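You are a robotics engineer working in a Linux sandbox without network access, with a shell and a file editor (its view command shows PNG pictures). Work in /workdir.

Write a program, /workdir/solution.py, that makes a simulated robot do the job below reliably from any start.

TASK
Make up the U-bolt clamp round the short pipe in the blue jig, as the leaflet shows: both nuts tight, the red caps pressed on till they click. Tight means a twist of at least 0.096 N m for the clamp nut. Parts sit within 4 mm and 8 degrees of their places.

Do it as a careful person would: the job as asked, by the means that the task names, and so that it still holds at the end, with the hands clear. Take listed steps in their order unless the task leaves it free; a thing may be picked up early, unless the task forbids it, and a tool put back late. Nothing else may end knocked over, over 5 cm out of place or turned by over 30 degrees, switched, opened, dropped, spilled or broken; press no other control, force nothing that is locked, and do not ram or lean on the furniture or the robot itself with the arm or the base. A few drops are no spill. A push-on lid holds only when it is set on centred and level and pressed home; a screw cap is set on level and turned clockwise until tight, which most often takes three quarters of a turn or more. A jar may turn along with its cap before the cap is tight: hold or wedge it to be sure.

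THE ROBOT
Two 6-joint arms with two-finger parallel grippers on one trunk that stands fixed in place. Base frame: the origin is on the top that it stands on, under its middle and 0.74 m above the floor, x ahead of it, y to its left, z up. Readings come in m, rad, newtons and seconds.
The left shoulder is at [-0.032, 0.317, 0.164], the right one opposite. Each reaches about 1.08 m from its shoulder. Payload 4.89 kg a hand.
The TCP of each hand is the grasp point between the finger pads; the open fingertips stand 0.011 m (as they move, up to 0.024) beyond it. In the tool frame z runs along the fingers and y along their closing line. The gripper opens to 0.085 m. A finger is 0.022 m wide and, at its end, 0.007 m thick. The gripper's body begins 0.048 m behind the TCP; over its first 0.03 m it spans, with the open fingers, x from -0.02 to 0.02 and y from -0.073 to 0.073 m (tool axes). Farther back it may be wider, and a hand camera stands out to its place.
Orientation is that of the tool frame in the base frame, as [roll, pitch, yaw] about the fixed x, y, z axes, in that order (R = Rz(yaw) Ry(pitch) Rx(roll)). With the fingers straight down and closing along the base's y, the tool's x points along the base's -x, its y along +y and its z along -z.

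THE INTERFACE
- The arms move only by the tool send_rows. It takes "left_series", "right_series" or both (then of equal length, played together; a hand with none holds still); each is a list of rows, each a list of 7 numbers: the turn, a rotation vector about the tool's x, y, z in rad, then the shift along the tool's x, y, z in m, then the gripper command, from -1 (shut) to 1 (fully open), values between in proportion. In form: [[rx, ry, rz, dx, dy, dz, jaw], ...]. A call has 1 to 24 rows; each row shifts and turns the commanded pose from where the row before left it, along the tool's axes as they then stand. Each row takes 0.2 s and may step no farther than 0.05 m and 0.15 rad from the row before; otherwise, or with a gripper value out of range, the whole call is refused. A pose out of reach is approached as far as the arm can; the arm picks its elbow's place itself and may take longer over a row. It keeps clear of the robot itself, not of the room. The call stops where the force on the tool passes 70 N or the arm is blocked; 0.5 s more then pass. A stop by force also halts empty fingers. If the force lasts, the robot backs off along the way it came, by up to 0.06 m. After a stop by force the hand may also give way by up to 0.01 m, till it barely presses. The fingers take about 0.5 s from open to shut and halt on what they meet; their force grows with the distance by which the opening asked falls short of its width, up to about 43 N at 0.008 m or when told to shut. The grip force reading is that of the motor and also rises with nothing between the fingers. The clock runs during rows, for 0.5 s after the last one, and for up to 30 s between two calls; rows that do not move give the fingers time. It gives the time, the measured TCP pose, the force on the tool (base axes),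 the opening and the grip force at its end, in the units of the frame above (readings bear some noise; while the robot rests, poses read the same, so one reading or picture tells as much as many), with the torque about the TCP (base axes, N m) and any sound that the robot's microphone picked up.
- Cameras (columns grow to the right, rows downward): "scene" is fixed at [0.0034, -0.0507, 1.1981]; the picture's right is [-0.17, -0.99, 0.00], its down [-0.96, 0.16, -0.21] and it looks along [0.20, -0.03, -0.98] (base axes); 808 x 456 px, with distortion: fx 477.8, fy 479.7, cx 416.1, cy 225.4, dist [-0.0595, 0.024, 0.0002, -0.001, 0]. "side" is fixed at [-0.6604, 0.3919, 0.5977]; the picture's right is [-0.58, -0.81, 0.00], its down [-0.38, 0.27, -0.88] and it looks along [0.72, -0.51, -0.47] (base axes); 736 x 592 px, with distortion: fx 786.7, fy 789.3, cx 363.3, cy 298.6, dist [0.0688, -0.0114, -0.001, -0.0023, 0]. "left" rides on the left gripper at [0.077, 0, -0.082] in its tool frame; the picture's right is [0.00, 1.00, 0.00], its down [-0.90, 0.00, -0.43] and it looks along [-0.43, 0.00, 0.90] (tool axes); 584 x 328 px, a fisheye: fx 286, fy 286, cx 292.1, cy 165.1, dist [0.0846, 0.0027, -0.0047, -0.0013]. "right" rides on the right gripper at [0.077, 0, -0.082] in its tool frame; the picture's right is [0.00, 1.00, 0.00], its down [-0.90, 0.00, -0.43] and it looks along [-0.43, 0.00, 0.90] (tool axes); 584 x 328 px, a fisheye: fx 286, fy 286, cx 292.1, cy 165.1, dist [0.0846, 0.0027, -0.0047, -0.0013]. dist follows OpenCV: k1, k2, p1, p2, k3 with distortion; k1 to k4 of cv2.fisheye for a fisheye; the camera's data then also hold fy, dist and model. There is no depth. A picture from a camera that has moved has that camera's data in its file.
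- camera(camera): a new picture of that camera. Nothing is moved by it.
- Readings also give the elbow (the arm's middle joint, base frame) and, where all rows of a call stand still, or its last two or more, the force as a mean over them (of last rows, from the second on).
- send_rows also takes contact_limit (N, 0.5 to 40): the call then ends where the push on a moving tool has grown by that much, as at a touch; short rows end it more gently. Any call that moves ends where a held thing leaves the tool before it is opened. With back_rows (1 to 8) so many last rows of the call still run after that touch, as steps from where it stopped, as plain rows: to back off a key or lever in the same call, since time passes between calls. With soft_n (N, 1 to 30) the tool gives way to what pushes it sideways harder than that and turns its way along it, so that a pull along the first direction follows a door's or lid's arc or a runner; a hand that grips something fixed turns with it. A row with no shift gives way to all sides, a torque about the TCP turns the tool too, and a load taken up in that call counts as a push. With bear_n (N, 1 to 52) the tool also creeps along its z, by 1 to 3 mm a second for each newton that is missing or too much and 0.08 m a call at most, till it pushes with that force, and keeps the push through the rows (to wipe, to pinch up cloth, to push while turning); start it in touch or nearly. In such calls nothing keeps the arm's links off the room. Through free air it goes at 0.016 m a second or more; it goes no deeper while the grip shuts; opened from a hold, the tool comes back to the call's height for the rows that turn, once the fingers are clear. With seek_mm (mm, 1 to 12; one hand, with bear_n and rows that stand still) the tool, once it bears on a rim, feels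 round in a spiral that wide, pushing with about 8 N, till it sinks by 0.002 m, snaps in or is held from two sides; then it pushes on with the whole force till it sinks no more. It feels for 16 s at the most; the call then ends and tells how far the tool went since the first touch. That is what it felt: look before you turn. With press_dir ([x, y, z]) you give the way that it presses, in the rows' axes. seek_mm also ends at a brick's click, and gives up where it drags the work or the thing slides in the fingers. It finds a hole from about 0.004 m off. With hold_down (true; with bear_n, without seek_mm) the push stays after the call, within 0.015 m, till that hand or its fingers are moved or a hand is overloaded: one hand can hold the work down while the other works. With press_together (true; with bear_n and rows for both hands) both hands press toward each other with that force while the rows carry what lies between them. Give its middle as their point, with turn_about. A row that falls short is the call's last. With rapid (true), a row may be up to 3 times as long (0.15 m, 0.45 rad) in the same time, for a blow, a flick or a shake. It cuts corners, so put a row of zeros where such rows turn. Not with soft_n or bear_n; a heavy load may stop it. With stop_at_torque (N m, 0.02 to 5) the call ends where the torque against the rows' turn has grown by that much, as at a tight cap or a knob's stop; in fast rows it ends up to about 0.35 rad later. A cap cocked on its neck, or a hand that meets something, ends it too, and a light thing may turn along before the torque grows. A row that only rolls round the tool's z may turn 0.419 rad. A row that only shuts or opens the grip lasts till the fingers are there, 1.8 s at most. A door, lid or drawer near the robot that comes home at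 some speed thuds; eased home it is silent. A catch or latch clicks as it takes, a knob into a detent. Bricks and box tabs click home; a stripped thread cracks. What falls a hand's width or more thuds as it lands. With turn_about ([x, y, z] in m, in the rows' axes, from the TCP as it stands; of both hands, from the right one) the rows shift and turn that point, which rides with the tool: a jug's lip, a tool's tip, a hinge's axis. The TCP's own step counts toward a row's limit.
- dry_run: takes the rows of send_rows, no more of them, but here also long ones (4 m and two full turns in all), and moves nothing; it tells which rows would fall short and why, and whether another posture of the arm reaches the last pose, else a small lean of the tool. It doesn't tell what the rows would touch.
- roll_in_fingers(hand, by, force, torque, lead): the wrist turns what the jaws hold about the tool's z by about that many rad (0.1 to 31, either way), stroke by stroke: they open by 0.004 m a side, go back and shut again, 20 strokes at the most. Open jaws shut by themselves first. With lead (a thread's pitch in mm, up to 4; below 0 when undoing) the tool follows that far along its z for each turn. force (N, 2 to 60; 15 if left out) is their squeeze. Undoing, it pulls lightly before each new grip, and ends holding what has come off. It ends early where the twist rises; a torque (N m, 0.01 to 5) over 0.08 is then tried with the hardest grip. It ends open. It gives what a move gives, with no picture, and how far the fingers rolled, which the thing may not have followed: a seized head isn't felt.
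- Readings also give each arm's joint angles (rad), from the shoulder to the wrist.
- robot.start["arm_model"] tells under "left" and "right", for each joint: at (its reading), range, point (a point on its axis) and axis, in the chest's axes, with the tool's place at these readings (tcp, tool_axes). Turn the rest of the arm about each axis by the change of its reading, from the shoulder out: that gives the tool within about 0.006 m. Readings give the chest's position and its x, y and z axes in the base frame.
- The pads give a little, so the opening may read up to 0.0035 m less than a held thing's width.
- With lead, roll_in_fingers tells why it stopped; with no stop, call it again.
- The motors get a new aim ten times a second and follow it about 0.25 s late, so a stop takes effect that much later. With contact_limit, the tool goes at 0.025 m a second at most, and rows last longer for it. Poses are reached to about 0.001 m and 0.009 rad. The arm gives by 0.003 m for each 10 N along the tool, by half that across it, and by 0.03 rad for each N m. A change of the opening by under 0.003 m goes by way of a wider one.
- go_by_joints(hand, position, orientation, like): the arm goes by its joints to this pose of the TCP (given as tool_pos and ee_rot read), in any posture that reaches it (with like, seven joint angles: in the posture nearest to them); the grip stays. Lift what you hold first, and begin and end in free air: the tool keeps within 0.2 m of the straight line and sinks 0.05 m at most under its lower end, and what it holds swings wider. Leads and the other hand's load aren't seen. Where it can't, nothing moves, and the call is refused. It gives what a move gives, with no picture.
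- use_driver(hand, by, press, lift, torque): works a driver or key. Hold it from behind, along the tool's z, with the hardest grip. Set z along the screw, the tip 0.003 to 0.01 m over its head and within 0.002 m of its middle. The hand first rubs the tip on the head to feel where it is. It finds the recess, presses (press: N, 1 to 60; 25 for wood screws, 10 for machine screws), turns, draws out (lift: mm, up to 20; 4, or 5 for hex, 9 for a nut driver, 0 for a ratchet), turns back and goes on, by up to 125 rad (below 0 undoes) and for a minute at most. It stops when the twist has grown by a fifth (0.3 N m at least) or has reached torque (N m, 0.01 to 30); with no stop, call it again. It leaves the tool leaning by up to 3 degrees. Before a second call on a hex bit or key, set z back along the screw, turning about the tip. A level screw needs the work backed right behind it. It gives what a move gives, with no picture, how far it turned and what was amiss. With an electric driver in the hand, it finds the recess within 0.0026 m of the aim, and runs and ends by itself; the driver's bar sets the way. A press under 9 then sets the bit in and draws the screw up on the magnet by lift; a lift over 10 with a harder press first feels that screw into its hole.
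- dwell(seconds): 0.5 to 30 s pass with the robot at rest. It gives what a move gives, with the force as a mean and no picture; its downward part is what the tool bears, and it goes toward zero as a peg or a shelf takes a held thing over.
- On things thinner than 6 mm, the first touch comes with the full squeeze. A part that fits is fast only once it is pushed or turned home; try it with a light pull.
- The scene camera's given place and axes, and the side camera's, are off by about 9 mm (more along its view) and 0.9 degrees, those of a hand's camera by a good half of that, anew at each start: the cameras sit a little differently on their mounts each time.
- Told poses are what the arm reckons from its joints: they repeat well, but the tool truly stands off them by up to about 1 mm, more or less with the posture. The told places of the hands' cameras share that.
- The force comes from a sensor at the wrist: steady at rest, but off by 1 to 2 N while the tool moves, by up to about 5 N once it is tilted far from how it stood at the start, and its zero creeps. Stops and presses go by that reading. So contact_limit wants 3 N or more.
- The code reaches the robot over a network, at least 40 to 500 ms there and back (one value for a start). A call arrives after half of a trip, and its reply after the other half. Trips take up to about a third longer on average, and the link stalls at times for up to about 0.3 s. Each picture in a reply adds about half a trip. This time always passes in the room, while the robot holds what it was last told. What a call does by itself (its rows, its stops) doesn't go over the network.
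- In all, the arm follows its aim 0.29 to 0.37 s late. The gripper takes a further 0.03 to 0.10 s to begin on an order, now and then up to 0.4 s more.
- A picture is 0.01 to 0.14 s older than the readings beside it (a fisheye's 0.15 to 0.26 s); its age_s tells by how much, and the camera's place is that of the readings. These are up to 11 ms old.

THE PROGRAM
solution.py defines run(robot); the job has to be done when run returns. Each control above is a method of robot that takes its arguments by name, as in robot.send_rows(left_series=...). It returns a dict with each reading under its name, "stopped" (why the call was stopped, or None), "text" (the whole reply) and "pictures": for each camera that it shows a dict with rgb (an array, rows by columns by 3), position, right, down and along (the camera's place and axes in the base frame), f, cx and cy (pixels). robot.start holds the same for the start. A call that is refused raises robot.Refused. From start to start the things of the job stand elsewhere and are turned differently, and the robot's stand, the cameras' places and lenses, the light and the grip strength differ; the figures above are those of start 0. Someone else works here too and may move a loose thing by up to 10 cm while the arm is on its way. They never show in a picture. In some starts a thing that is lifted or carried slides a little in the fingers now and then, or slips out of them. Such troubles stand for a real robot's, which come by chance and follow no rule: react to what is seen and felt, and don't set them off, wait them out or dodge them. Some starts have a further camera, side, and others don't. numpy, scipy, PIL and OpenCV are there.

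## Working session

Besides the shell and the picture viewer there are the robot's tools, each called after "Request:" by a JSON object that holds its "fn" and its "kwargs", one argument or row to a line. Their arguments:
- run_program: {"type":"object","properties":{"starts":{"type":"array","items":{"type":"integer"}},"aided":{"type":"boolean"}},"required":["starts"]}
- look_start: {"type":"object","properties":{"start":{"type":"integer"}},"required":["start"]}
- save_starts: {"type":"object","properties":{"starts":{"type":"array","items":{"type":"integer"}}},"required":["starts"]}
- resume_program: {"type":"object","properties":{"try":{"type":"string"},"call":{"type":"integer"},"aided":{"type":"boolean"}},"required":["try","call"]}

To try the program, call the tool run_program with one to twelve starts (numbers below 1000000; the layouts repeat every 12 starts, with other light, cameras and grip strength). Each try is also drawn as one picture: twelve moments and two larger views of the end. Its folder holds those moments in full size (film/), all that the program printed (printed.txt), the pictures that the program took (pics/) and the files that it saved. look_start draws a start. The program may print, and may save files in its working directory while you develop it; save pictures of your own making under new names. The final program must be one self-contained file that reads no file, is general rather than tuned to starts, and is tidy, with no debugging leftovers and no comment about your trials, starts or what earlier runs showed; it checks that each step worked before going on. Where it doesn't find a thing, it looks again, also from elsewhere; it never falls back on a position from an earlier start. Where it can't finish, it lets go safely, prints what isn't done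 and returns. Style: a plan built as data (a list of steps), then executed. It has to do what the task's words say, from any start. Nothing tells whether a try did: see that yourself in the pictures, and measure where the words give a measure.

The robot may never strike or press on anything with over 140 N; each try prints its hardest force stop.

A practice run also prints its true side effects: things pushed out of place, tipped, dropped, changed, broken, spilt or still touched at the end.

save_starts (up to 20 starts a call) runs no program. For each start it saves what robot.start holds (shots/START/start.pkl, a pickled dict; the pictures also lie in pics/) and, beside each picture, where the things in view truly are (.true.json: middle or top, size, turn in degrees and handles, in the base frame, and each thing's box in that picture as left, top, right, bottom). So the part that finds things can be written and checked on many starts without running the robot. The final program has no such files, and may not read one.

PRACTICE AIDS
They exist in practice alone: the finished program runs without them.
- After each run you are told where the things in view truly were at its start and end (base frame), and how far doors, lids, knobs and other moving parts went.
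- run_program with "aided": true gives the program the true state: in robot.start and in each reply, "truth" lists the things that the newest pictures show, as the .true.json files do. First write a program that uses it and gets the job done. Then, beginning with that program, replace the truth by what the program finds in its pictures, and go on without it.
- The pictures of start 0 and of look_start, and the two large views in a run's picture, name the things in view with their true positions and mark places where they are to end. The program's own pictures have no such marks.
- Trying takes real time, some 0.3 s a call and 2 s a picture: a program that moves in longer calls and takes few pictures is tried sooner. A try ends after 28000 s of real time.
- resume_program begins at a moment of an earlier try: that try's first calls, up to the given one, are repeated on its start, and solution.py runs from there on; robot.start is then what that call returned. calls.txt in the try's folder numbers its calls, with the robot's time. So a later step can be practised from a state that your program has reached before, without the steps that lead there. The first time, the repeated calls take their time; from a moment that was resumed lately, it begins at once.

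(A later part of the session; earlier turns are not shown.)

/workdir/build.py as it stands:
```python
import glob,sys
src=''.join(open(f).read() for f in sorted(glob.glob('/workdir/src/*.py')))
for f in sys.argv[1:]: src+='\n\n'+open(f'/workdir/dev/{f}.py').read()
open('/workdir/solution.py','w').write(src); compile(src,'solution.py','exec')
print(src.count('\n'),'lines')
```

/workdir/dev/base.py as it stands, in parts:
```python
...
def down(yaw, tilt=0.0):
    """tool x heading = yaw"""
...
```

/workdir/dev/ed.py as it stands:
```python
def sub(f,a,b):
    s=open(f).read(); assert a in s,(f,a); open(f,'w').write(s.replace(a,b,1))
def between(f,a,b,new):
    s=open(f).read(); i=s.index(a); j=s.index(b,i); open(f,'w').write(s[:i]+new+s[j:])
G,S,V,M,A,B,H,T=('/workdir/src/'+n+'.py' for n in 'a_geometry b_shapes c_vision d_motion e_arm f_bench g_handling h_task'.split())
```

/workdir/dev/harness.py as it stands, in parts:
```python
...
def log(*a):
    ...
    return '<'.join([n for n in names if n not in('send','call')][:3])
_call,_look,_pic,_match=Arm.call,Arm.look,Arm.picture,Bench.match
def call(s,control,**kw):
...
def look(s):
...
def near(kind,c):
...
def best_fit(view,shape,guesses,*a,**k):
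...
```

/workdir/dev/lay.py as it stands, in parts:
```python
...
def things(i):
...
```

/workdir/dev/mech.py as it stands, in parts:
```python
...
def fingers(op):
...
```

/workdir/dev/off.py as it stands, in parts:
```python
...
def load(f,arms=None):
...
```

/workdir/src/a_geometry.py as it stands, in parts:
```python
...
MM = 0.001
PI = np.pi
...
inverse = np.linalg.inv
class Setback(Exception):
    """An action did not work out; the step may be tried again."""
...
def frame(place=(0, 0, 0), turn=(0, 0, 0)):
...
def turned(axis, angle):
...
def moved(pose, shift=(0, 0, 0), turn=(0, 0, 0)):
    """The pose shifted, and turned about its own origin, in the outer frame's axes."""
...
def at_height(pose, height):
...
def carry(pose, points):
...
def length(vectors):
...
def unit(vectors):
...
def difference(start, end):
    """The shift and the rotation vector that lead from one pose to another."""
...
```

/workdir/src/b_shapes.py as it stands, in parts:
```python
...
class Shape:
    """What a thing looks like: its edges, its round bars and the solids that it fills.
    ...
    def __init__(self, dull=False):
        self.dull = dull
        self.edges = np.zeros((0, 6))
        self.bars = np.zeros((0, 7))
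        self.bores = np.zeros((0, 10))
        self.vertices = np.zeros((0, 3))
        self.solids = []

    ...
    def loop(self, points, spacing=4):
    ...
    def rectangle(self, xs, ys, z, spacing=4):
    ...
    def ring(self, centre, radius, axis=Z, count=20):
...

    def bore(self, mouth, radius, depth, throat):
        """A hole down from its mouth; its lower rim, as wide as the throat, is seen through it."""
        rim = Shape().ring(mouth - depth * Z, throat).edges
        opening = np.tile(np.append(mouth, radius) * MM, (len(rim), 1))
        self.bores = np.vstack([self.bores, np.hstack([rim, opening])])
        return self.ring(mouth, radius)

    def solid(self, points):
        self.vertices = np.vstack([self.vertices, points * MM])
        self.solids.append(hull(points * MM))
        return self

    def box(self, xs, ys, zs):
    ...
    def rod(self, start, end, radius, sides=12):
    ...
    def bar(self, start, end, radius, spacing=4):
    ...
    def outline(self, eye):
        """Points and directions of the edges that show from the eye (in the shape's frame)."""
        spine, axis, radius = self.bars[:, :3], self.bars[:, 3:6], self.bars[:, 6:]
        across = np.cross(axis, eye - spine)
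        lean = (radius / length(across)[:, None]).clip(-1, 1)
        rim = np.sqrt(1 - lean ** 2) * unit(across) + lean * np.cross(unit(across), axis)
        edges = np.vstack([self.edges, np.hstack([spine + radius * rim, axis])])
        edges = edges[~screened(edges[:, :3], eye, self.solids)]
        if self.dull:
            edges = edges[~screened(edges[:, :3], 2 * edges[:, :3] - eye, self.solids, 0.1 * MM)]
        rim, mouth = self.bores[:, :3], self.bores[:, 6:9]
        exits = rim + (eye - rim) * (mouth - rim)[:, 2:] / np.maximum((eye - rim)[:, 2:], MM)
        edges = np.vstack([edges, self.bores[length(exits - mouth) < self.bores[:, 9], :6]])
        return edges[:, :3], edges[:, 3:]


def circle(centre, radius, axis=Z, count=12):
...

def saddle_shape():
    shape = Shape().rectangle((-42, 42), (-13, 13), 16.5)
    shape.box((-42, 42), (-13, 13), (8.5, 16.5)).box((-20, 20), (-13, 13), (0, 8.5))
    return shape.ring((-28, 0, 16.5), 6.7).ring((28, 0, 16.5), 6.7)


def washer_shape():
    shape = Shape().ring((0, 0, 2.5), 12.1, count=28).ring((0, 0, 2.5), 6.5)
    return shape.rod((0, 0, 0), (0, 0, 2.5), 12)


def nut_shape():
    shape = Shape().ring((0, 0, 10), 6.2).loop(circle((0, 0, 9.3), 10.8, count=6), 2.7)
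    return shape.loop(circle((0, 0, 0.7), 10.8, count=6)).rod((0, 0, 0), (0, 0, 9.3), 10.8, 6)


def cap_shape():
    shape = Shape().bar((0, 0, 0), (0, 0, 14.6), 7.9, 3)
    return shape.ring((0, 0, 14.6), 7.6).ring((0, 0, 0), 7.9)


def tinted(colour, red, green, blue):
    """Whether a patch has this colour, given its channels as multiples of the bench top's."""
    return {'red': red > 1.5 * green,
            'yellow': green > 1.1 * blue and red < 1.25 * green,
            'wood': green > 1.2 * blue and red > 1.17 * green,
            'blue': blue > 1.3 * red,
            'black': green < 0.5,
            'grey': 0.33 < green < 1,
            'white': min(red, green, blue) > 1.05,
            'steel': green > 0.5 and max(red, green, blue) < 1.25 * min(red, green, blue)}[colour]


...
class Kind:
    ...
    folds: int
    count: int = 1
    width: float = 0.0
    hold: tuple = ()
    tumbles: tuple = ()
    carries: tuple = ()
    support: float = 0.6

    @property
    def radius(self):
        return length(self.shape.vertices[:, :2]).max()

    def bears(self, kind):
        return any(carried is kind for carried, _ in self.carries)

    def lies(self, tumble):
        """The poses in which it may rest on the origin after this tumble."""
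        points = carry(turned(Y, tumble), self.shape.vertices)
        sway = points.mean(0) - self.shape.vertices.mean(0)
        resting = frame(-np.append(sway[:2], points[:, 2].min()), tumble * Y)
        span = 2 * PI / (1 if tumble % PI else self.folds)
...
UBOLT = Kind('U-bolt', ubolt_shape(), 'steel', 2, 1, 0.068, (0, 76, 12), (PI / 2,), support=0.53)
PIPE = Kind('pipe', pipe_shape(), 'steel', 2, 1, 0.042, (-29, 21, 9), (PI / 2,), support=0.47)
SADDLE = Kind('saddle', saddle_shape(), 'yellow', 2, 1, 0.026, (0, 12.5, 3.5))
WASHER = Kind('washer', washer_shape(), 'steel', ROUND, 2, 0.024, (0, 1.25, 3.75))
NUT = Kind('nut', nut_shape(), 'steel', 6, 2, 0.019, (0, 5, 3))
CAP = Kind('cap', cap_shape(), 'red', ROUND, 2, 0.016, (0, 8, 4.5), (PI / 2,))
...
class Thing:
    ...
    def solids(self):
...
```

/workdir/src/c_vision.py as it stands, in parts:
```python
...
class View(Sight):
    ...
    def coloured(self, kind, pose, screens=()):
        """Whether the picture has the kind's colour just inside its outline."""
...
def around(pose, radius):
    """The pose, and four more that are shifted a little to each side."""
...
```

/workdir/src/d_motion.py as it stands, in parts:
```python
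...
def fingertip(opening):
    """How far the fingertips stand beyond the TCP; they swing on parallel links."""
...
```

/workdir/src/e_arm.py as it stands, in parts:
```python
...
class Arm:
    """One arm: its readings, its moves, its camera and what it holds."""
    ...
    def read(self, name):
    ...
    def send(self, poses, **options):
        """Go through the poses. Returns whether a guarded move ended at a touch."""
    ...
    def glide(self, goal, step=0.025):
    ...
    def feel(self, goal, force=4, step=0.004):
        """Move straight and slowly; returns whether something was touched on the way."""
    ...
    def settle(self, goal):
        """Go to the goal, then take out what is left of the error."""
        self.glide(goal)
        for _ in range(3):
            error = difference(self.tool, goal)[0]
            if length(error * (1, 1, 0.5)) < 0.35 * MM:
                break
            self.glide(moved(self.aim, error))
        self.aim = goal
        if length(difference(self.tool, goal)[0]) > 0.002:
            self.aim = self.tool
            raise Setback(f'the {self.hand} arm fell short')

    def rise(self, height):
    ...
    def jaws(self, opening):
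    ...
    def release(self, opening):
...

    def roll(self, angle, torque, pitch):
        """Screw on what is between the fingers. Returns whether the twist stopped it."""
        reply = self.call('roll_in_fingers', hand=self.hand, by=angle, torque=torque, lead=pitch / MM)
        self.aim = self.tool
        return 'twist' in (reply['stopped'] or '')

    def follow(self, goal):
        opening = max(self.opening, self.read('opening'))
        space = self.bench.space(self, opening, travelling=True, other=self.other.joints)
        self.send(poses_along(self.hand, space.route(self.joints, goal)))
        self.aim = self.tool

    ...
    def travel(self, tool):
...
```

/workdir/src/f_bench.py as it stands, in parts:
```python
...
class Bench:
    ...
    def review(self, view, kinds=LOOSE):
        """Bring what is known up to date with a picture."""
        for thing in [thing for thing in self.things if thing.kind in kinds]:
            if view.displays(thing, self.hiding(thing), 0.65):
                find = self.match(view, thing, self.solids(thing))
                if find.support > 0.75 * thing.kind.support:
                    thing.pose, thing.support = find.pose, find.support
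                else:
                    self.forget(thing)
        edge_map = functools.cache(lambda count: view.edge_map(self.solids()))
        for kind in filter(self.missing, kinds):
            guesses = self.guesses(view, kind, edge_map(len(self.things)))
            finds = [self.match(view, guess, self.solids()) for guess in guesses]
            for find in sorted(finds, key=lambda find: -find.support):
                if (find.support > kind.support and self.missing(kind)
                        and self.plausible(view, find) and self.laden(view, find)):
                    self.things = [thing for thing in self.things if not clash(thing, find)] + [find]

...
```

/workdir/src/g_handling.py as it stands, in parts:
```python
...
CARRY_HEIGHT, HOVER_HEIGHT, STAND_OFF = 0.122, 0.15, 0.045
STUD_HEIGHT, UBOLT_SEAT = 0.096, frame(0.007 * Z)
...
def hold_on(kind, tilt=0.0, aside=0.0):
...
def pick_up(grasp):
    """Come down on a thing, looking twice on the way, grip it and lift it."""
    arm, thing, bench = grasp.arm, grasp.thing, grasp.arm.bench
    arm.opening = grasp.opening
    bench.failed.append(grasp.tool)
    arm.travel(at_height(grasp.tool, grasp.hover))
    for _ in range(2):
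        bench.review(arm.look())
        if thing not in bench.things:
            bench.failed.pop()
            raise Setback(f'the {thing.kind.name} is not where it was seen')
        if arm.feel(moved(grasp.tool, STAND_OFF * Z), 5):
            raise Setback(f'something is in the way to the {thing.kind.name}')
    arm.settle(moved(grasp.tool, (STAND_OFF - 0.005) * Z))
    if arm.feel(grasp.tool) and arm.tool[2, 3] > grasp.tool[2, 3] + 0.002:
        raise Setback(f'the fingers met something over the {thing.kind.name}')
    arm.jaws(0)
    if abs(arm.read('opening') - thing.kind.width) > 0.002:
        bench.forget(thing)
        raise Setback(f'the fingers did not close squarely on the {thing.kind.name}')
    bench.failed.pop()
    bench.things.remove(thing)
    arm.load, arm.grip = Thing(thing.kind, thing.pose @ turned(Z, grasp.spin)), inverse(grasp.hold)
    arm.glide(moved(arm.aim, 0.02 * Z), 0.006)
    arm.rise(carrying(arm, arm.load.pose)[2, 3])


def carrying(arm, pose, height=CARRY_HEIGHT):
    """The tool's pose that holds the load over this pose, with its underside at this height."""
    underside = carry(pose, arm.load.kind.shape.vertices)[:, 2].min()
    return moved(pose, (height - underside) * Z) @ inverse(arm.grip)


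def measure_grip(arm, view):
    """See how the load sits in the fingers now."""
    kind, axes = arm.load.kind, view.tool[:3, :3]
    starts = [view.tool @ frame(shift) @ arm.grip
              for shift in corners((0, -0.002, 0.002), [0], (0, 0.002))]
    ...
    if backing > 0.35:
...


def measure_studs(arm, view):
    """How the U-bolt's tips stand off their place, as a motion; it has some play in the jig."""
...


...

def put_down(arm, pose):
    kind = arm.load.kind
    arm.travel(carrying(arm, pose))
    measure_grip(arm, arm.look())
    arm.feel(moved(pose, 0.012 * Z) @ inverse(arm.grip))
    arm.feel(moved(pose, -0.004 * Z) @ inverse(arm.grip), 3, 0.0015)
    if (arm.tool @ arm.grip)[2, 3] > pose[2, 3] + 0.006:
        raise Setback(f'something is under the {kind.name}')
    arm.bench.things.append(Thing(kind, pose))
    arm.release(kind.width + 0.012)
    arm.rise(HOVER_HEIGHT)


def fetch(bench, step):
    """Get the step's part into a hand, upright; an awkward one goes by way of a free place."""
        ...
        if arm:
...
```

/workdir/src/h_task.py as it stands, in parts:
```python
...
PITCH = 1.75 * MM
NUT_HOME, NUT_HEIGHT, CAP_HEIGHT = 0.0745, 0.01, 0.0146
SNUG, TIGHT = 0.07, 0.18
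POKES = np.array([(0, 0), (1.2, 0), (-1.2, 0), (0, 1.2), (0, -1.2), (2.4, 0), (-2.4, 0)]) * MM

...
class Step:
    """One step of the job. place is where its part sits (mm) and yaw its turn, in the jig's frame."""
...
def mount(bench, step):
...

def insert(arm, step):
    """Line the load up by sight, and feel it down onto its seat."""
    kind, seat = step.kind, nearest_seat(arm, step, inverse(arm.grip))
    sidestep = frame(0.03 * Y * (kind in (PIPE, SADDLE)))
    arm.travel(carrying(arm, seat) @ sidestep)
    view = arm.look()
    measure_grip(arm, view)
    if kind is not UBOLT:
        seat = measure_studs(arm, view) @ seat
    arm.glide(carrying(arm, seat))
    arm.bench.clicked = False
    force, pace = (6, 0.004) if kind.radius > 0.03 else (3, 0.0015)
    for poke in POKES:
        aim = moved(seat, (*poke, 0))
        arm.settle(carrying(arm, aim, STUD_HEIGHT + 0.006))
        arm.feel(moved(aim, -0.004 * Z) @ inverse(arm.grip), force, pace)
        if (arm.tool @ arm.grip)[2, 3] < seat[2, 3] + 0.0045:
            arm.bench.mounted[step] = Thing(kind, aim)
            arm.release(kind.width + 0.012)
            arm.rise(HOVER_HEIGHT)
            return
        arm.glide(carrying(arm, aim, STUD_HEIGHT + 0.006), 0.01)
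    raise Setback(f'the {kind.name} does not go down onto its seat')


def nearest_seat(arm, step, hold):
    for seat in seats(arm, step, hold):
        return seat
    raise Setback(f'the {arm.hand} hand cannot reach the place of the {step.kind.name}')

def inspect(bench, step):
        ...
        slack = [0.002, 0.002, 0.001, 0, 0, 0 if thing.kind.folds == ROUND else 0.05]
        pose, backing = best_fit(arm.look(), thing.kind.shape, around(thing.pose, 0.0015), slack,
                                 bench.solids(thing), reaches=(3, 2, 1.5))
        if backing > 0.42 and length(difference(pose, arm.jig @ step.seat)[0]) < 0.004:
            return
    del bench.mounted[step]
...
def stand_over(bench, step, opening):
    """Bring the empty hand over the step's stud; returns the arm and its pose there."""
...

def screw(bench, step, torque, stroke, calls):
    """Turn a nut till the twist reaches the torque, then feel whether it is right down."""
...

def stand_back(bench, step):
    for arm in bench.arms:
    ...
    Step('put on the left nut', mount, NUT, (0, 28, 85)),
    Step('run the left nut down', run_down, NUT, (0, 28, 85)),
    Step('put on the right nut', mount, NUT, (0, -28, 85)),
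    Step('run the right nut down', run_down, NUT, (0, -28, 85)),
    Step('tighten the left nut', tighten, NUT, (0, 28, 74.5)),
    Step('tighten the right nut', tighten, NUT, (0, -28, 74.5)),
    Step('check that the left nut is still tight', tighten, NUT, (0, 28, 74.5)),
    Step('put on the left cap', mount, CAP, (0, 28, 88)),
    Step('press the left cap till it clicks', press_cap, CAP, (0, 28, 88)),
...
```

```bash
cd /workdir && OMP_NUM_THREADS=1 python /tmp/t5.py '015*'; grep -h "FIT measure" runs/015*/log.txt | cut -c1-150
```

```text
015_start20
   v050 U-bolt [0.8 0.4 0.4] tilt 1 yaw 0;   v083 pipe [-0.7  0.5 -0.7] tilt 142 yaw 0;   v107 saddle [0.1 0.2 0.9] tilt 0 yaw 0;   v130 washer [ 1.5  0.4 -0.9] tilt 2 yaw ;   v183 washer [ 0.4  0.5 -0.4] tilt 2 yaw ;   v226 washer [-0.1  0.   0.3] tilt 2 yaw ;   v266 washer [ 0.6  0.1 -0. ] tilt 2 yaw ;   v309 washer [ 0.5  0.3 -0.2] tilt 2 yaw ;   v360 nut [ 1.8 -0.4  0.4] tilt 0 yaw ;   v405 nut [ 1.7  0.1 -1.1] tilt 0 yaw ;   v472 cap [-0.1 -0.3 -0.6] tilt 0 yaw ;
015_start21
   v055 U-bolt [-0.6  0.1  0.4] tilt 1 yaw 2;   v091 U-bolt [-0.6 -0.8  0.3] tilt 1 yaw 1;   v131 U-bolt [-2.5 -0.4  0.2] tilt 2 yaw 3;   v174 U-bolt [-3.   0.3  0.5] tilt 2 yaw 3;   v218 U-bolt [-1.9 -0.3  1. ] tilt 2 yaw 7;   v261 U-bolt [-4.3  0.1  0.1] tilt 5 yaw 8;   v303 U-bolt [-4.3 -0.6  0.3] tilt 4 yaw 8;   v343 U-bolt [-5.  -0.3  0.6] tilt 4 yaw 9;   v384 U-bolt [-1.3 -0.2  0.5] tilt 4 yaw 10;   v389 U-bolt [-1.3 -0.1  0.5] tilt 0 yaw 10;   v394 U-bolt [-1.8 -0.1  1.3] tilt 0 yaw 10;   v399 U-bolt [-1.3 -0.4  0.6] tilt 0 yaw 10;   v404 U-bolt [-0.8 -0.4  0.7] tilt 1 yaw 9;   v409 U-bolt [-1.6 -0.8  0.7] tilt 1 yaw 9;   v414 U-bolt [-1.8 -0.5  0.9] tilt 0 yaw 10;   v419 U-bolt [-0.9 -0.1  0.8] tilt 0 yaw 10;
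015_start28
   v055 U-bolt [ 0.7 -0.2  0. ] tilt 1 yaw -2;   v086 pipe [ 0.4 -0.3  0.5] tilt 90 yaw 26;   v109 saddle [ 0.6 -0.   0.8] tilt 0 yaw 0;   v137 washer [-0.2  0.3 -0.7] tilt 1 yaw ;   v180 washer [ 0.7 -0.7  0.1] tilt 0 yaw ;   v223 washer [ 0.6  0.1 -0.6] tilt 5 yaw ;   v247 nut [ 1.2 -0.5 -1.4] tilt 0 yaw ;   v289 nut [ 1.4 -0.1 -1.1] tilt 2 yaw ;   v339 nut [ 1.9  0.3 -0.2] tilt 1 yaw ;   v377 nut [1.7 0.4 0.3] tilt 2 yaw ;   v420 nut [ 1.7 -0.6  0.6] tilt 3 yaw ;   v460 nut [1.9 0.2 2.4] tilt 3 yaw ;   v502 nut [ 1.7 -0.1  1.9] tilt 1 yaw ;   v544 nut [2.  0.4 2.9] tilt 4 yaw ;   v584 nut [2.  0.2 2.6] tilt 2 yaw ;   v623 nut [ 2.1 -0.2  3. ] tilt 4 yaw ;   v662 nut [ 2.9 -0.6  3.6] tilt 4 yaw ;
015_start31
   v055 U-bolt [0.9 0.2 0.1] tilt 0 yaw 0;   v077 pipe [ 0.9 -0.6  2.2] tilt 9 yaw 1;   v104 saddle [ 0.9  0.2 -0.3] tilt 0 yaw 0;   v128 washer [ 0.9  0.5 -0.1] tilt 0 yaw ;   v171 washer [ 1.   0.7 -0.4] tilt 0 yaw ;   v196 washer [ 0.2 -0.3  0.6] tilt 1 yaw ;   v253 nut [0.9 0.3 4.8] tilt 1 yaw ;   v300 nut [ 1.7 -0.1 -0.4] tilt 0 yaw ;   v385 cap [-0.5  0.1 -0.7] tilt 0 yaw ;   v419 cap [-0.3  0.5 -0.5] tilt 0 yaw ;
    FIT measure_grip v50 U-bolt 0.68 d [-0.5  0.2  0.3] [-0.  -0.8 -0. ] true-fit [0.8 0.2 0.1] tilt 1
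    FIT measure_grip v83 pipe 0.76 d [-0.3  0.1 -2. ] [0.  0.8 0. ] true-fit [-0.1  0.3  1.3] tilt 142
    FIT measure_studs v83 U-bolt 0.74 d [1.  0.1 0. ] [0.  0.  0.9] true-fit [ 0.1 -0.1 -0.1] tilt 1
    FIT measure_grip v107 saddle 0.84 d [-2.1 -0.   2.5] [-0.  -1.7 -0. ] true-fit [ 2.   0.2 -1.6] tilt 0
    FIT measure_studs v107 U-bolt 0.81 d [1.4 1.4 0. ] [ 0.   0.  -0.1] true-fit [-0.3 -0.4 -0.1] tilt 2
    FIT measure_grip v130 washer 0.78 d [-2.8  0.1  4.1] [-0.  -3.3 -0. ] true-fit [ 4.3  0.3 -4.9] tilt 2
    FIT measure_studs v130 U-bolt 0.76 d [2.  2.4 0. ] [0.  0.  0.8] true-fit [-1.  -2.4 -0.1] tilt 3
    FIT measure_grip v183 washer 0.72 d [-4.6  0.2  5.9] [ 0.  -4.7  0. ] true-fit [ 4.9  0.3 -6.3] tilt 2
    FIT measure_studs v183 U-bolt 0.65 d [-0.   2.1  0. ] [ 0.   0.  -0.7] true-fit [ 0.1 -2.1 -0.1] tilt 4
    FIT measure_grip v226 washer 0.63 d [ 0.3  0.  -1. ] [ 0.  -8.3  0. ] true-fit [ 4.  -0.2 -4.7] tilt 2
    FIT measure_studs v226 U-bolt 0.64 d [0.4 2.2 0. ] [ 0.   0.  -1.2] true-fit [ 0.6 -2.2 -0.1] tilt 4
    FIT measure_grip v266 washer 0.65 d [ 4.4 -0.1 -5.7] [ 0.  -0.5  0. ] true-fit [ 0.3 -0.   0.7] tilt 2
    FIT measure_studs v266 U-bolt 0.70 d [0.7 2.  0. ] [ 0.   0.  -1.1] true-fit [ 0.4 -2.  -0.1] tilt 4
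    FIT measure_grip v309 washer 0.61 d [-1.4  0.4  0.9] [-0.   5.7 -0. ] true-fit [ 1.7 -0.2 -0.3] tilt 2
    FIT measure_studs v309 U-bolt 0.64 d [0.  2.6 0. ] [ 0.   0.  -1.1] true-fit [ 0.  -2.6 -0.1] tilt 4
    FIT measure_grip v360 nut 0.73 d [ 2.2  0.2 -1.3] [ 0.  -0.7  0. ] true-fit [-0.4 -0.6  1.7] tilt 0
    FIT measure_studs v360 U-bolt 0.64 d [0.8 2.4 0. ] [ 0.   0.  -1.6] true-fit [-0.7 -2.4 -0.1] tilt 4
    FIT measure_grip v405 nut 0.51 d [ 2.4  0.2 -2.9] [ 0.  -0.2  0. ] true-fit [-0.7 -0.1  1.8] tilt 0
    FIT measure_studs v405 U-bolt 0.73 d [-0.   0.3  0. ] [0. 0. 1.] true-fit [ 0.1 -0.3 -0.1] tilt 0
    FIT measure_grip v472 cap 0.64 d [-2.6  0.2  3.7] [-0.  10.1 -0. ] true-fit [ 3.8 -0.5 -4.3] tilt 0
    FIT measure_studs v472 U-bolt 0.55 d [ 0.4 -1.1  0. ] [0.  0.  0.2] true-fit [-0.4  1.1 -0.1] tilt 0
    FIT measure_grip v55 U-bolt 0.59 d [-0.4  0.5 -0.1] [ 0.  -0.5  0. ] true-fit [-0.7 -0.4  0.5] tilt 1
    FIT measure_grip v91 U-bolt 0.57 d [-1.9  0.   0.2] [ 0.  -1.5  0. ] true-fit [ 0.1 -1.3  0.2] tilt 1
    FIT measure_grip v131 U-bolt 0.53 d [-2.8  0.3 -0.2] [ 0.  -2.1  0. ] true-fit [-0.5 -1.2  0.2] tilt 2
    FIT measure_grip v174 U-bolt 0.57 d [-2.   0.  -0.4] [ 0. -2. -0.] true-fit [-0.5 -0.5  0.9] tilt 2
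    FIT measure_grip v218 U-bolt 0.41 d [-1.6 -0.6  2.6] [-0.   2.5 -0. ] true-fit [ 4.  -0.5 -1. ] tilt 2
    FIT measure_grip v261 U-bolt 0.33 d [ 3.2  1.2 -3.1] [ 0.  -0.7  0. ] true-fit [-2.1 -1.3  1.1] tilt 5
    FIT measure_grip v303 U-bolt 0.40 d [-3.2  0.7 -0.6] [ 0.  -2.7  0. ] true-fit [ 2.7 -1.5 -1.3] tilt 4
    FIT measure_grip v343 U-bolt 0.39 d [ 3.1  1.  -3.8] [ 0.  -0.5  0. ] true-fit [-1.5 -2.3  2.7] tilt 4
    FIT measure_grip v384 U-bolt 0.41 d [ 3.3 -0.3  0.6] [-0.   3.9  0. ] true-fit [ 1.9 -1.9  2.3] tilt 4
    FIT measure_grip v389 U-bolt 0.46 d [-0.1 -0.1  0.5] [-0.   0.3 -0. ] true-fit [ 2.3 -1.7  1.7] tilt 0
    FIT measure_grip v394 U-bolt 0.40 d [ 0.6  0.2 -0.6] [-0.  0.  0.] true-fit [ 1.2 -1.9  3.1] tilt 0
    FIT measure_grip v399 U-bolt 0.43 d [-0.7 -0.2  0.4] [ 0.  -0.2 -0. ] true-fit [ 2.3 -2.   2.1] tilt 0
    FIT measure_grip v404 U-bolt 0.43 d [-0.1 -0.   0.1] [ 0.  0. -0.] true-fit [ 2.9 -1.9  2.1] tilt 1
    FIT measure_grip v409 U-bolt 0.44 d [ 0.  -0.1  0.3] [-0.   0.2 -0. ] true-fit [ 2.2 -2.2  1.8] tilt 1
    FIT measure_grip v414 U-bolt 0.42 d [ 0.5  0.2 -0.3] [-0.   0.1  0. ] true-fit [ 1.6 -2.1  2.2] tilt 0
    FIT measure_grip v419 U-bolt 0.45 d [-0.3 -0.   0.1] [ 0.  -0.1 -0. ] true-fit [ 2.8 -1.6  2. ] tilt 0
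    FIT measure_grip v55 U-bolt 0.49 d [ 0.2 -0.2  1.2] [ 0.  -0.2  0. ] true-fit [ 0.3 -0.  -1.1] tilt 1
    FIT measure_grip v86 pipe 0.64 d [ 0.1  0.  -1.4] [-0.   0.2 -0. ] true-fit [ 0.3 -0.3  2. ] tilt 90
    FIT measure_studs v86 U-bolt 0.69 d [-0.3  0.9  0. ] [ 0.   0.  -0.8] true-fit [ 0.4 -0.8 -0.1] tilt 1
    FIT measure_grip v109 saddle 0.76 d [-0.7  0.1  0.9] [ 0.  -0.6  0. ] true-fit [ 1.2 -0.1 -0.1] tilt 0
    FIT measure_studs v109 U-bolt 0.65 d [-0.6 -1.1  0. ] [ 0.   0.  -0.4] true-fit [ 0.7  1.1 -0.1] tilt 1
    FIT measure_grip v137 washer 0.71 d [-4.9 -0.1  5.3] [-0.  -5.7 -0. ] true-fit [ 4.5  0.4 -6. ] tilt 1
    FIT measure_studs v137 U-bolt 0.69 d [-0.1 -0.9  0. ] [ 0.   0.  -1.2] true-fit [ 0.   1.  -0.1] tilt 1
    FIT measure_grip v180 washer 0.62 d [-3.8 -0.1  5.9] [ 0.  -5.8  0. ] true-fit [ 4.4 -0.6 -5.8] tilt 0
    FIT measure_studs v180 U-bolt 0.72 d [-0.8 -0.   0. ] [0.  0.  0.6] true-fit [ 0.7  0.1 -0.1] tilt 1
    FIT measure_grip v223 washer 0.63 d [ 3.4  0.2 -5.1] [ 0.  -5.8  0. ] true-fit [ 0.8  0.1 -1.5] tilt 5
    FIT measure_studs v223 U-bolt 0.77 d [-0.8  0.1  0. ] [0.  0.  0.1] true-fit [ 0.7 -0.  -0.1] tilt 1
    FIT measure_grip v247 nut 0.45 d [ 3.1  0.  -4.7] [0. 1. 0.] true-fit [-1.8 -0.5  3.3] tilt 0
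    FIT measure_studs v247 U-bolt 0.70 d [-1.1 -0.7  0. ] [ 0.   0.  -0.2] true-fit [ 1.   0.8 -0.1] tilt 2
    FIT measure_grip v289 nut 0.53 d [-2.5  0.4  6.8] [-0.   9.2  0. ] true-fit [ 1.6 -0.5 -3.3] tilt 2
    FIT measure_studs v289 U-bolt 0.49 d [ 0.7 -1.6  0. ] [ 0.   0.  -1.1] true-fit [-0.8  1.6 -0.1] tilt 3
    FIT measure_grip v339 nut 0.47 d [ 2.9  0.2 -3.4] [-0.   3.7  0. ] true-fit [-0.7  0.1  3.2] tilt 1
    FIT measure_studs v339 U-bolt 0.70 d [0.7 0.9 0. ] [0. 0. 1.] true-fit [-0.8  0.2 -0.1] tilt 0
    FIT measure_grip v377 nut 0.57 d [ 0.3 -0.1  0.6] [-0.   0.6 -0. ] true-fit [-1.2  0.3  3.1] tilt 2
    FIT measure_studs v377 U-bolt 0.64 d [0.9 2.7 0. ] [0.  0.  2.8] true-fit [-1.  -2.6 -0.1] tilt 4
    FIT measure_grip v420 nut 0.52 d [0.  0.  0.3] [0.  0.8 0. ] true-fit [-1.2 -0.7  3.1] tilt 3
    FIT measure_studs v420 U-bolt 0.57 d [1.7 2.8 0. ] [0.  0.  2.5] true-fit [-1.8 -2.7 -0.1] tilt 3
    FIT measure_grip v460 nut 0.62 d [0.4 0.1 1.8] [-0.  2. -0.] true-fit [-1.2  0.   3.1] tilt 3
    FIT measure_studs v460 U-bolt 0.34 d [-0.2  2.3  0. ] [ 0.   0.  -1.2] true-fit [ 1.1 -2.3 -0.1] tilt 5
    FIT measure_grip v502 nut 0.60 d [-0.  -0.   0.1] [0.  0.3 0. ] true-fit [-1.4 -0.3  2.5] tilt 1
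    FIT measure_studs v502 U-bolt 0.51 d [0.8 3.3 0. ] [0.  0.  3.2] true-fit [-0.9 -3.2 -0.1] tilt 4
    FIT measure_grip v544 nut 0.61 d [ 0.7  0.1 -0.2] [-0.   2.9  0. ] true-fit [-1.5  0.1  3.7] tilt 4
    FIT measure_studs v544 U-bolt 0.50 d [-0.2  2.8  0. ] [0.  0.  3.1] true-fit [ 0.1 -2.8 -0.1] tilt 5
    FIT measure_grip v584 nut 0.59 d [-0.7 -0.   1.1] [0.  0.3 0. ] true-fit [-0.9  0.   2.3] tilt 2
    FIT measure_studs v584 U-bolt 0.46 d [0.8 3.  0. ] [0.  0.  2.3] true-fit [-0.9 -3.  -0.1] tilt 4
    FIT measure_grip v623 nut 0.66 d [ 0.4  0.1 -0.1] [0.  0.9 0. ] true-fit [-1.  -0.6  2.9] tilt 4
    FIT measure_studs v623 U-bolt 0.68 d [1.2 2.9 0. ] [0.  0.  2.9] true-fit [-0.3 -2.9 -0.1] tilt 4
    FIT measure_grip v662 nut 0.64 d [ 0.2 -0.2  1.2] [0.  3.4 0. ] true-fit [-0.1 -0.8  2.2] tilt 4
    FIT measure_grip v55 U-bolt 0.48 d [-0.4  0.3 -0.1] [ 0.  -0.9  0. ] true-fit [ 0.6 -0.   0.3] tilt 0
    FIT measure_grip v77 pipe 0.67 d [0.1 0.1 1. ] [ 0.  -3.4  0. ] true-fit [-0.4 -0.7  1.2] tilt 9
    FIT measure_studs v77 U-bolt 0.68 d [1.  0.1 0. ] [0.  0.  0.6] true-fit [-1.2 -0.5 -0.1] tilt 1
    FIT measure_grip v104 saddle 0.79 d [-0.5  0.2  0.5] [ 0.  -0.8  0. ] true-fit [ 1.2  0.  -0.7] tilt 0
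    FIT measure_studs v104 U-bolt 0.69 d [1.1 0.6 0. ] [0.  0.  0.6] true-fit [-1.2 -1.  -0.1] tilt 1
    FIT measure_grip v128 washer 0.86 d [-1.3  0.2  1.9] [ 0.  -1.3  0. ] true-fit [ 2.1  0.3 -1.9] tilt 0
    FIT measure_studs v128 U-bolt 0.64 d [1.5 0.9 0. ] [ 0.   0.  -0.5] true-fit [-0.7 -0.2 -0.1] tilt 2
    FIT measure_grip v171 washer 0.78 d [-0.2 -0.   0. ] [ 0.  -1.5  0. ] true-fit [ 2.3  0.5 -2.3] tilt 0
    FIT measure_studs v171 U-bolt 0.58 d [0.8 1.1 0. ] [0.  0.  1.5] true-fit [ 0.1 -1.5 -0.1] tilt 2
    FIT measure_grip v196 washer 0.87 d [-1.6  0.2  2.6] [ 0.  -1.4  0. ] true-fit [ 1.7 -0.6 -1.9] tilt 1
    FIT measure_studs v196 U-bolt 0.73 d [1.3 0.9 0. ] [ 0.   0.  -0.2] true-fit [-0.5 -0.3 -0.1] tilt 2
    FIT measure_grip v253 nut 0.72 d [1.1 0.2 4.1] [-0.   1.2 -0. ] true-fit [-0.1  0.1  0.8] tilt 1
    FIT measure_studs v253 U-bolt 0.53 d [0.9 1.  0. ] [0.  0.  1.2] true-fit [-0.1 -0.4 -0.1] tilt 2
    FIT measure_grip v300 nut 0.45 d [ 3.1  0.  -2.4] [-0.   1.8 -0. ] true-fit [-1.2 -0.1  2.1] tilt 0
    FIT measure_studs v300 U-bolt 0.73 d [0.4 1.  0. ] [0.  0.  1.3] true-fit [-0.5 -1.4 -0.1] tilt 1
    FIT measure_grip v385 cap 0.66 d [-2.1  0.3  1.2] [ 0.  -2.3  0. ] true-fit [ 1.3 -0.2 -1.9] tilt 0
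    FIT measure_studs v385 U-bolt 0.71 d [0.2 1.1 0. ] [ 0.   0.  -0.4] true-fit [-0.4 -1.5 -0.1] tilt 0
    FIT measure_grip v419 cap 0.64 d [-1.8 -0.2  2.9] [-0.   6.7 -0. ] true-fit [ 2.2  0.6 -3.5] tilt 0
```

```bash
cd /workdir && grep -E "feel<insert" runs/015_start21/log.txt | head -24 | cut -c1-130; grep -n "seek" dev/mech.py runs/0*/printed.txt | head; grep -h "torque" runs/00[3-9]*/printed.txt | head -5 | cut -c1-300
```

```text
#58 feel<insert<mount r 173.8 cpu79 [189.9 -80.1 101.8] F [2.2, -0.2, -3.5] op 0.0676 43.7 TOUCH 
#63 feel<insert<mount r 183.7 cpu79 [189.5 -79.4 116.5] F [-0.3, 0.3, -5.9] op 0.0676 43.3 TOUCH 
#69 feel<insert<mount r 194.4 cpu79 [188.6 -79.9 116.3] F [3.1, 1.1, -5.9] op 0.0676 43.3 TOUCH 
#73 feel<insert<mount r 202.9 cpu79 [189.5 -78.6 115.3] F [0.7, 1.3, -7.7] op 0.0676 43.3 TOUCH 
#77 feel<insert<mount r 211.6 cpu79 [189.5 -81.7 112.4] F [0.4, 1.7, -10.8] op 0.0676 43.4 TOUCH 
#81 feel<insert<mount r 220.2 cpu79 [191.6 -80.4 122.8] F [0.0, -0.3, -1.7] op 0.0676 43.8 TOUCH 
#87 feel<insert<mount r 230.8 cpu79 [188.4 -80.4 113.9] F [0.4, 0.8, -7.5] op 0.0676 43.3 TOUCH 
#96 feel<insert<mount r 243.7 cpu79 [189.7 -80.3 118.6] F [0.1, 1.6, -5.3] op 0.0676 42.6 TOUCH 
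#102 feel<insert<mount r 254.2 cpu79 [190.6 -80.  119.7] F [0.3, 1.2, -4.9] op 0.0676 42.9 TOUCH 
#106 feel<insert<mount r 262.7 cpu79 [188.6 -80.3 119. ] F [2.3, -0.5, -3.8] op 0.0676 42.7 TOUCH 
#112 feel<insert<mount r 273.2 cpu80 [190.2 -78.3 118.6] F [0.4, 1.4, -5.2] op 0.0676 43.2 TOUCH 
#118 feel<insert<mount r 283.7 cpu80 [189.3 -80.3 119.6] F [-0.1, -0.5, -4.0] op 0.0676 42.5 TOUCH 
#124 feel<insert<mount r 294.3 cpu80 [191.4 -79.8 122.3] F [-0.1, -0.3, -2.3] op 0.0676 43.2 TOUCH 
#127 feel<insert<mount r 301.9 cpu80 [188.1 -80.3 116.1] F [2.8, -0.4, -6.6] op 0.0676 43.0 TOUCH 
#135 feel<insert<mount r 313.9 cpu80 [190.3 -80.5 117.4] F [-0.3, 0.1, -4.1] op 0.0676 43.9 TOUCH 
#141 feel<insert<mount r 324.4 cpu80 [190.9 -80.2 119.3] F [0.9, 0.8, -5.3] op 0.0676 43.1 TOUCH 
#147 feel<insert<mount r 335.1 cpu80 [190.5 -80.4 118.7] F [1.3, 0.9, -5.2] op 0.0676 43.4 TOUCH 
#152 feel<insert<mount r 344.6 cpu80 [190.4 -78.8 118.8] F [0.4, 2.3, -5.2] op 0.0676 43.1 TOUCH 
#158 feel<insert<mount r 355.3 cpu80 [190.  -80.5 117.7] F [0.4, 0.9, -6.0] op 0.0676 43.1 TOUCH 
#164 feel<insert<mount r 365.9 cpu80 [192.2 -79.6 122. ] F [-0.1, 0.1, -1.7] op 0.0676 43.5 TOUCH 
#170 feel<insert<mount r 376.6 cpu80 [189.1 -80.5 115.6] F [2.2, 1.7, -7.9] op 0.0676 43.7 TOUCH 
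#180 feel<insert<mount r 390.4 cpu80 [191.  -80.5 122.7] F [0.5, 0.0, -1.3] op 0.0673 41.8 TOUCH 
#186 feel<insert<mount r 400.7 cpu80 [192.2 -79.4 122.9] F [0.3, 0.1, -2.2] op 0.0673 41.8 TOUCH 
#192 feel<insert<mount r 410.9 cpu80 [189.8 -79.9 124.3] F [1.7, -0.6, -1.3] op 0.0673 42.7 TOUCH 
left_torque: [-0.01, -0.01, 0.0]
right_torque: [0.02, 0.0, 0.0]
chest axes: [[1.0, 0.0001, 0.0], [-0.0001, 1.0, 0.0], [0.0, 0.0, 1.0]] dict_keys(['stopped', 'text', 't', 'left_tool_pos', 'left_ee_rot', 'left_contact_force', 'left_torque', 'left_opening', 'left_grasp_force', 'left_joint angles', 'left_elbow', 'right_tool_pos', 'right_ee_rot', 'right_contact_force
left_torque: [-0.01, -0.09, 0.0]
right_torque: [0.02, 0.06, 0.03]
```

```bash
cd /workdir && (OMP_NUM_THREADS=1 python dev/dims.py nut3 > /tmp/n3.txt 2>&1 & OMP_NUM_THREADS=1 python dev/dims.py cap > /tmp/c3.txt 2>&1; wait; cat /tmp/n3.txt /tmp/c3.txt)
```

```text
nut 26 12
   hand z 0 mean [-0.82  0.21  0.05] sd [0.53 0.31 0.06] support [0.27 0.39 0.48]
   table z 0 mean [-0.46  0.12 -0.  ] sd [0.54 0.37 0.  ] support [0.39 0.49 0.62]
   yaw sd 3.6999657800457952
nut3 0.40685281356081876
[11.    6.1   1.2  10.75] 0.44315586692247305
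   hand z 0 mean [-0.99  0.24  0.07] sd [0.5  0.32 0.1 ] support [0.41 0.43 0.53]
   table z 0 mean [-0.62  0.13 -0.  ] sd [0.58 0.42 0.  ] support [0.4  0.5  0.63]
   yaw sd 1.6115467334570048
cap 11 2
   hand z 0 mean [-0.21  0.46  0.  ] sd [0.46 0.2  0.  ] support [0.55 0.55 0.56]
   table z 0 mean [-0.1  -0.33 -0.01] sd [0.55 0.62 0.04] support [0.6  0.66 0.77]
   yaw sd 0.0
cap 0.5536568484000882
[ 7.75  7.45 13.85  7.75] 0.6481228635162357
   hand z 0 mean [-0.62  0.35  0.  ] sd [0.3  0.17 0.  ] support [0.51 0.52 0.57]
   table z 0 mean [-0.25 -0.32 -0.02] sd [0.58 0.64 0.04] support [0.7  0.74 0.8 ]
   yaw sd 0.0
```

```bash
cd /workdir && cat > /tmp/e1.py <<'EOF'
exec(open('/workdir/dev/ed.py').read())
sub(S,"        self.bores = np.zeros((0, 10))\n","")
between(S,"    def bore(","    def solid(","")
between(S,"        rim, mouth = self.bores","        return edges[:, :3], edges[:, 3:]","")
between(S,"def saddle_shape","def tinted",'''def saddle_shape():
    shape = Shape().rectangle((-42, 42), (-13, 13), 17)
    shape.box((-42, 42), (-13, 13), (8.5, 16.5)).box((-20, 20), (-13, 13), (0, 8.5))
    return shape.ring((-28, 0, 17), 6.7).ring((28, 0, 17), 6.7)


def washer_shape():
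    shape = Shape().ring((0, 0, 2.8), 12.1, count=28).ring((0, 0, 2.8), 6.5)
    return shape.rod((0, 0, 0), (0, 0, 2.5), 12)


def nut_shape():
    shape = Shape().ring((0, 0, 11.8), 6.1).rod((0, 0, 0), (0, 0, 10.2), 10.75, 6)
    for z in (1.3, 10.6):
        shape.loop(circle((0, 0, z), 10.75, count=6), 2.7)
    return shape


def cap_shape():
    shape = Shape().bar((0, 0, 0), (0, 0, 14.4), 7.8, 3)
    return shape.ring((0, 0, 14.4), 7.5).ring((0, 0, 0.5), 7.8)


''')
sub(S,"0.019, (0, 5, 3))","0.019, (0, 5, 3), support=0.53)")
sub(S,"    def bears(self, kind):","    @property\n    def large(self):\n        return self.radius > 0.03\n\n    def bears(self, kind):")
sub(B,"find.support > 0.75 * thing.kind.support","find.support > 0.68 * thing.kind.support")
sub(A,"""            if length(error * (1, 1, 0.5)) < 0.35 * MM:
                break
            self.glide(moved(self.aim, error))""","""            if length(error * (1, 1, 0.5)) < 0.45 * MM:
                break
            self.glide(moved(self.aim, error - 0.3 * MM * unit(error)))""")
between(A,"    def roll(","    def follow(",'''    def press(self, force):
        """Bear on what the fingers touch, and draw back."""
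        self.send([self.aim] * 8, bear_n=force)
        self.glide(moved(self.aim, 0.03 * Z))
        self.aim = self.tool

    def roll(self, angle, torque, pitch):
        """Screw on what is between the fingers. Returns how far, and whether it met the torque."""
        reply = self.call('roll_in_fingers', hand=self.hand, by=angle, torque=torque, lead=pitch / MM)
        self.aim = self.tool
        return reply['fingers rolled'], 'torque asked for' in (reply['stopped'] or '')

''')
between(H,"def measure_grip","def measure_studs",'''def measure_grip(arm, view, felt=False):
    """See how the load sits in the fingers now.

    A picture does not tell how far off the load is. Unless that has just been felt, a small
    shift is taken to be across the fingers, and a large one to be a slide along them.
    """
    kind = arm.load.kind
    starts = [view.tool @ frame(shift * MM) @ arm.grip
              for shift in (0 * X, 1.5 * X, -1.5 * X, -3 * X, 4 * Z, 7 * Z)]
    slack = [0.003, 0.0003, 0, 0, 0.04 * kind.large, 0.03 * (kind is UBOLT)]
    pose, backing = best_fit(view, kind.shape, starts, slack, axes=view.tool[:3, :3])
    if backing > 0.33:
        grip, held = inverse(view.tool) @ pose, np.insert(kind.hold[:2], 1, 0) * MM
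        shift, ray = carry(grip, held) - [carry(arm.grip, held), arm.mount[:3, 3]]
        across, along = (ray * shift[axis] / ray[axis] for axis in (2, 0))
        slid = not felt and (shift - across)[0] > 1.8 * MM
        arm.grip = moved(grip, -(along if slid else across))


''')
between(H,"def carrying","def measure_grip",'''def underside(arm, pose):
    return carry(pose, arm.load.kind.shape.vertices)[:, 2].min()


def carrying(arm, pose, height=CARRY_HEIGHT):
    """The tool's pose that holds the load over this pose, with its underside at this height."""
    return moved(pose, (height - underside(arm, pose)) * Z) @ inverse(arm.grip)


def lower(arm, pose):
    """Feel the load straight down to the pose; returns how far above it the load has stopped.

    Where it rubs on the way, the hand goes on from where that has pushed it to.
    """
    force, pace = (7, 0.003) if arm.load.kind.large else (3, 0.0015)
    left = (arm.tool @ arm.grip - pose)[2, 3]
    for _ in range(8):
        arm.feel(moved(arm.aim, -(left + 0.004) * Z), force, pace)
        before, left = left, (arm.tool @ arm.grip - pose)[2, 3]
        if left < 0.003 or before - left < 0.5 * MM or pose[2, 3] + left > STUD_HEIGHT - 0.004:
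            break
    return left


''')
sub(H,"""    arm.load, arm.grip = Thing(thing.kind, thing.pose @ turned(Z, grasp.spin)), inverse(grasp.hold)
""","""    arm.load = Thing(thing.kind, thing.pose @ turned(Z, grasp.spin))
    arm.grip = inverse(at_height(grasp.tool, arm.tool[2, 3])) @ arm.load.pose
""")
between(H,"def put_down","def fetch",'''def put_down(arm, pose):
    kind = arm.load.kind
    arm.travel(carrying(arm, pose))
    measure_grip(arm, arm.look())
    arm.glide(carrying(arm, pose))
    arm.feel(moved(pose, 0.012 * Z) @ inverse(arm.grip))
    lower(arm, pose)
    arm.bench.things.append(Thing(kind, pose))
    arm.release(kind.width + 0.012)
    arm.rise(HOVER_HEIGHT)


''')
between(T,"def insert","def nearest_seat",'''def insert(arm, step):
    """Line the load up by sight and feel it down onto its seat; try a little aside if it balks."""
    kind, seat = step.kind, nearest_seat(arm, step, inverse(arm.grip))
    lookout = carrying(arm, seat) @ frame(0.03 * Y * (kind in (PIPE, SADDLE)))
    arm.bench.clicked = felt = False
    arm.travel(lookout)
    for poke in POKES:
        view = arm.look()
        measure_grip(arm, view, felt)
        aim = moved(seat if kind is UBOLT else measure_studs(arm, view) @ seat, poke)
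        arm.glide(carrying(arm, aim))
        arm.settle(carrying(arm, aim, STUD_HEIGHT + 0.008))
        left = lower(arm, aim)
        if left < 0.0045:
            arm.bench.mounted[step] = Thing(kind, aim)
            arm.release(kind.width + 0.012)
            arm.rise(HOVER_HEIGHT)
            return
        excess = aim[2, 3] + left - STUD_HEIGHT
        felt = not kind.large and excess > -0.004
        if felt and abs(excess) > 1.3 * MM:
            arm.grip = moved(arm.grip, excess * Z)
        arm.rise(lookout[2, 3])
        arm.glide(lookout)
    raise Setback(f'the {kind.name} does not go down onto its seat')


''')
sub(T,"""POKES = np.array([(0, 0), (1.2, 0), (-1.2, 0), (0, 1.2), (0, -1.2), (2.4, 0), (-2.4, 0)]) * MM""",
"""POKES = MM * np.array([0 * X, 0 * X, X, -X, Y, -Y, 2 * X, -2 * X])""")
sub(T,"""        pose, backing = best_fit(arm.look(), thing.kind.shape, around(thing.pose, 0.0015), slack,
                                 bench.solids(thing), reaches=(3, 2, 1.5))
        if backing > 0.42 and length(difference(pose, arm.jig @ step.seat)[0]) < 0.004:
            return""","""        view, screens = arm.look(), bench.solids(thing)
        pose, backing = best_fit(view, thing.kind.shape, around(thing.pose, 0.0015), slack, screens,
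                                 reaches=(3, 2, 1.5))
        if (backing > 0.42 and view.coloured(thing.kind, pose, screens)
                and length(difference(pose, thing.pose)[0]) < 0.004):
            return""")
between(T,"def screw","def stand_back",'''def screw(bench, step, angle, torque):
    """Turn a nut, and feel that it has gone down. Returns whether it stood fast at the torque."""
    arm, tool = stand_over(bench, step, NUT.width + 0.012)
    reach = fingertip(NUT.width)
    working = at_height(tool, NUT_HOME + 0.0015 + PITCH * angle / (2 * PI) + reach)
    arm.settle(at_height(tool, STUD_HEIGHT + 0.003 + reach))
    if arm.feel(working) and arm.tool[2, 3] > working[2, 3] + 0.002:
        raise Setback('the fingers do not go down beside the nut')
    rolled, resisted = arm.roll(angle, torque, PITCH)
    if arm.read('opening') < NUT.width + 0.006:
        raise Setback('there is no nut between the fingers')
    arm.glide(at_height(arm.aim, NUT_HOME + NUT_HEIGHT + (0.003 if resisted else 0.006) + reach))
    arm.jaws(NUT.width - 0.0045)
    high = arm.read('opening') > NUT.width - 0.0025
    arm.jaws(NUT.width + 0.012)
    arm.rise(HOVER_HEIGHT)
    if high:
        raise Setback('the nut has not gone down')
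    bench.mounted[step].pose = at_height(bench.mounted[step].pose, NUT_HOME)
    return resisted and rolled < 0.5


def run_down(bench, step):
    for nut in [done for done in bench.mounted if done.kind is NUT]:
        if bench.mounted[nut].pose[2, 3] > NUT_HOME + MM:
            screw(bench, nut, 31, SNUG)


def tighten(bench, step):
    """Turn the nuts by turns, so that the saddle stays level, till neither gives any more."""
    for _ in range(6):
        if all([screw(bench, nut, 4, TIGHT) for nut in bench.mounted if nut.kind is NUT]):
            return
    raise Setback('the nuts do not come tight')


def press_cap(bench, step):
    """Press on the cap with the shut fingertips till its click is heard."""
    top = step.seat[2, 3] + CAP_HEIGHT + fingertip(MM)
    for force in (12, 20, 30):
        arm, tool = stand_over(bench, step, MM)
        arm.settle(at_height(tool, top + 0.006))
        arm.feel(at_height(tool, top - 0.005), 3, 0.0015)
        arm.press(force)
        if bench.clicked:
            return
    raise Setback('the cap does not click')


''')
between(T,"    Step('run the left nut down'","    Step('put on the left cap'","""    Step('put on the right nut', mount, NUT, (0, -28, 85)),
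    Step('run both nuts down', run_down),
    Step('tighten both nuts', tighten),
""")
f='/workdir/dev/harness.py'
sub(f,"Arm.call,Arm.look","""_settle=Arm.settle
def settle(s,goal):
    log('    AIM',(goal[:3,3]*1000).round(1)); return _settle(s,goal)
Arm.settle=settle
_mg=measure_grip
def measure_grip(arm,view,*a):
    _mg(arm,view,*a); k=arm.load.kind; V=k.shape.vertices; m=(V.min(0)+V.max(0))/2; c=carry(view.tool@arm.grip,m); t=near(k,c); A=view.tool[:3,:3].T
    log(f'    GRIP {k.name} est',((carry(arm.grip,m)-carry(inverse(hold_on(k)),m))*1000).round(1),*(['true-est',(A@(t['centre']-c)*1000).round(1),'tilt',t['tilt'],'yaw',round((t['yaw']-np.degrees(np.arctan2(view.tool[1,1],view.tool[0,1]))+45)%90-45)] if t else []),'toolx',view.tool[:2,0].round(1))
_lower=lower
def lower(arm,pose):
    k=arm.load.kind; r=_lower(arm,pose); log(f'    LOWER {k.name} left {r*1000:.1f}'); return r
Arm.call,Arm.look""")
EOF
python /tmp/e1.py && python build.py harness && python - <<'EOF'
import pickle
p=pickle.load(open('/workdir/runs/015_start31/v393_inspect.pkl','rb'))
for t in p['truth'][:4]: print(t)
EOF
```

```text
1688 lines
{'name': 'u-bolt', 'centre': [0.19, -0.079, 0.051], 'size': [0.07, 0.012, 0.089], 'yaw': -90.0, 'tilt': 1, 'foot_top_z': [0.006, 0.096]}
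{'name': 'short pipe', 'centre': [0.192, -0.08, 0.042], 'size': [0.042, 0.084, 0.042], 'yaw': 91.0, 'tilt': 7, 'foot_top_z': [0.018, 0.066]}
{'name': 'saddle', 'centre': [0.191, -0.079, 0.063], 'size': [0.084, 0.026, 0.016], 'yaw': -90.0, 'tilt': 1, 'foot_top_z': [0.055, 0.072]}
{'name': 'clamp washer', 'centre': [0.191, -0.051, 0.073], 'size': [0.024, 0.024, 0.002], 'yaw': 61.0, 'tilt': 1, 'foot_top_z': [0.071, 0.074]}
```

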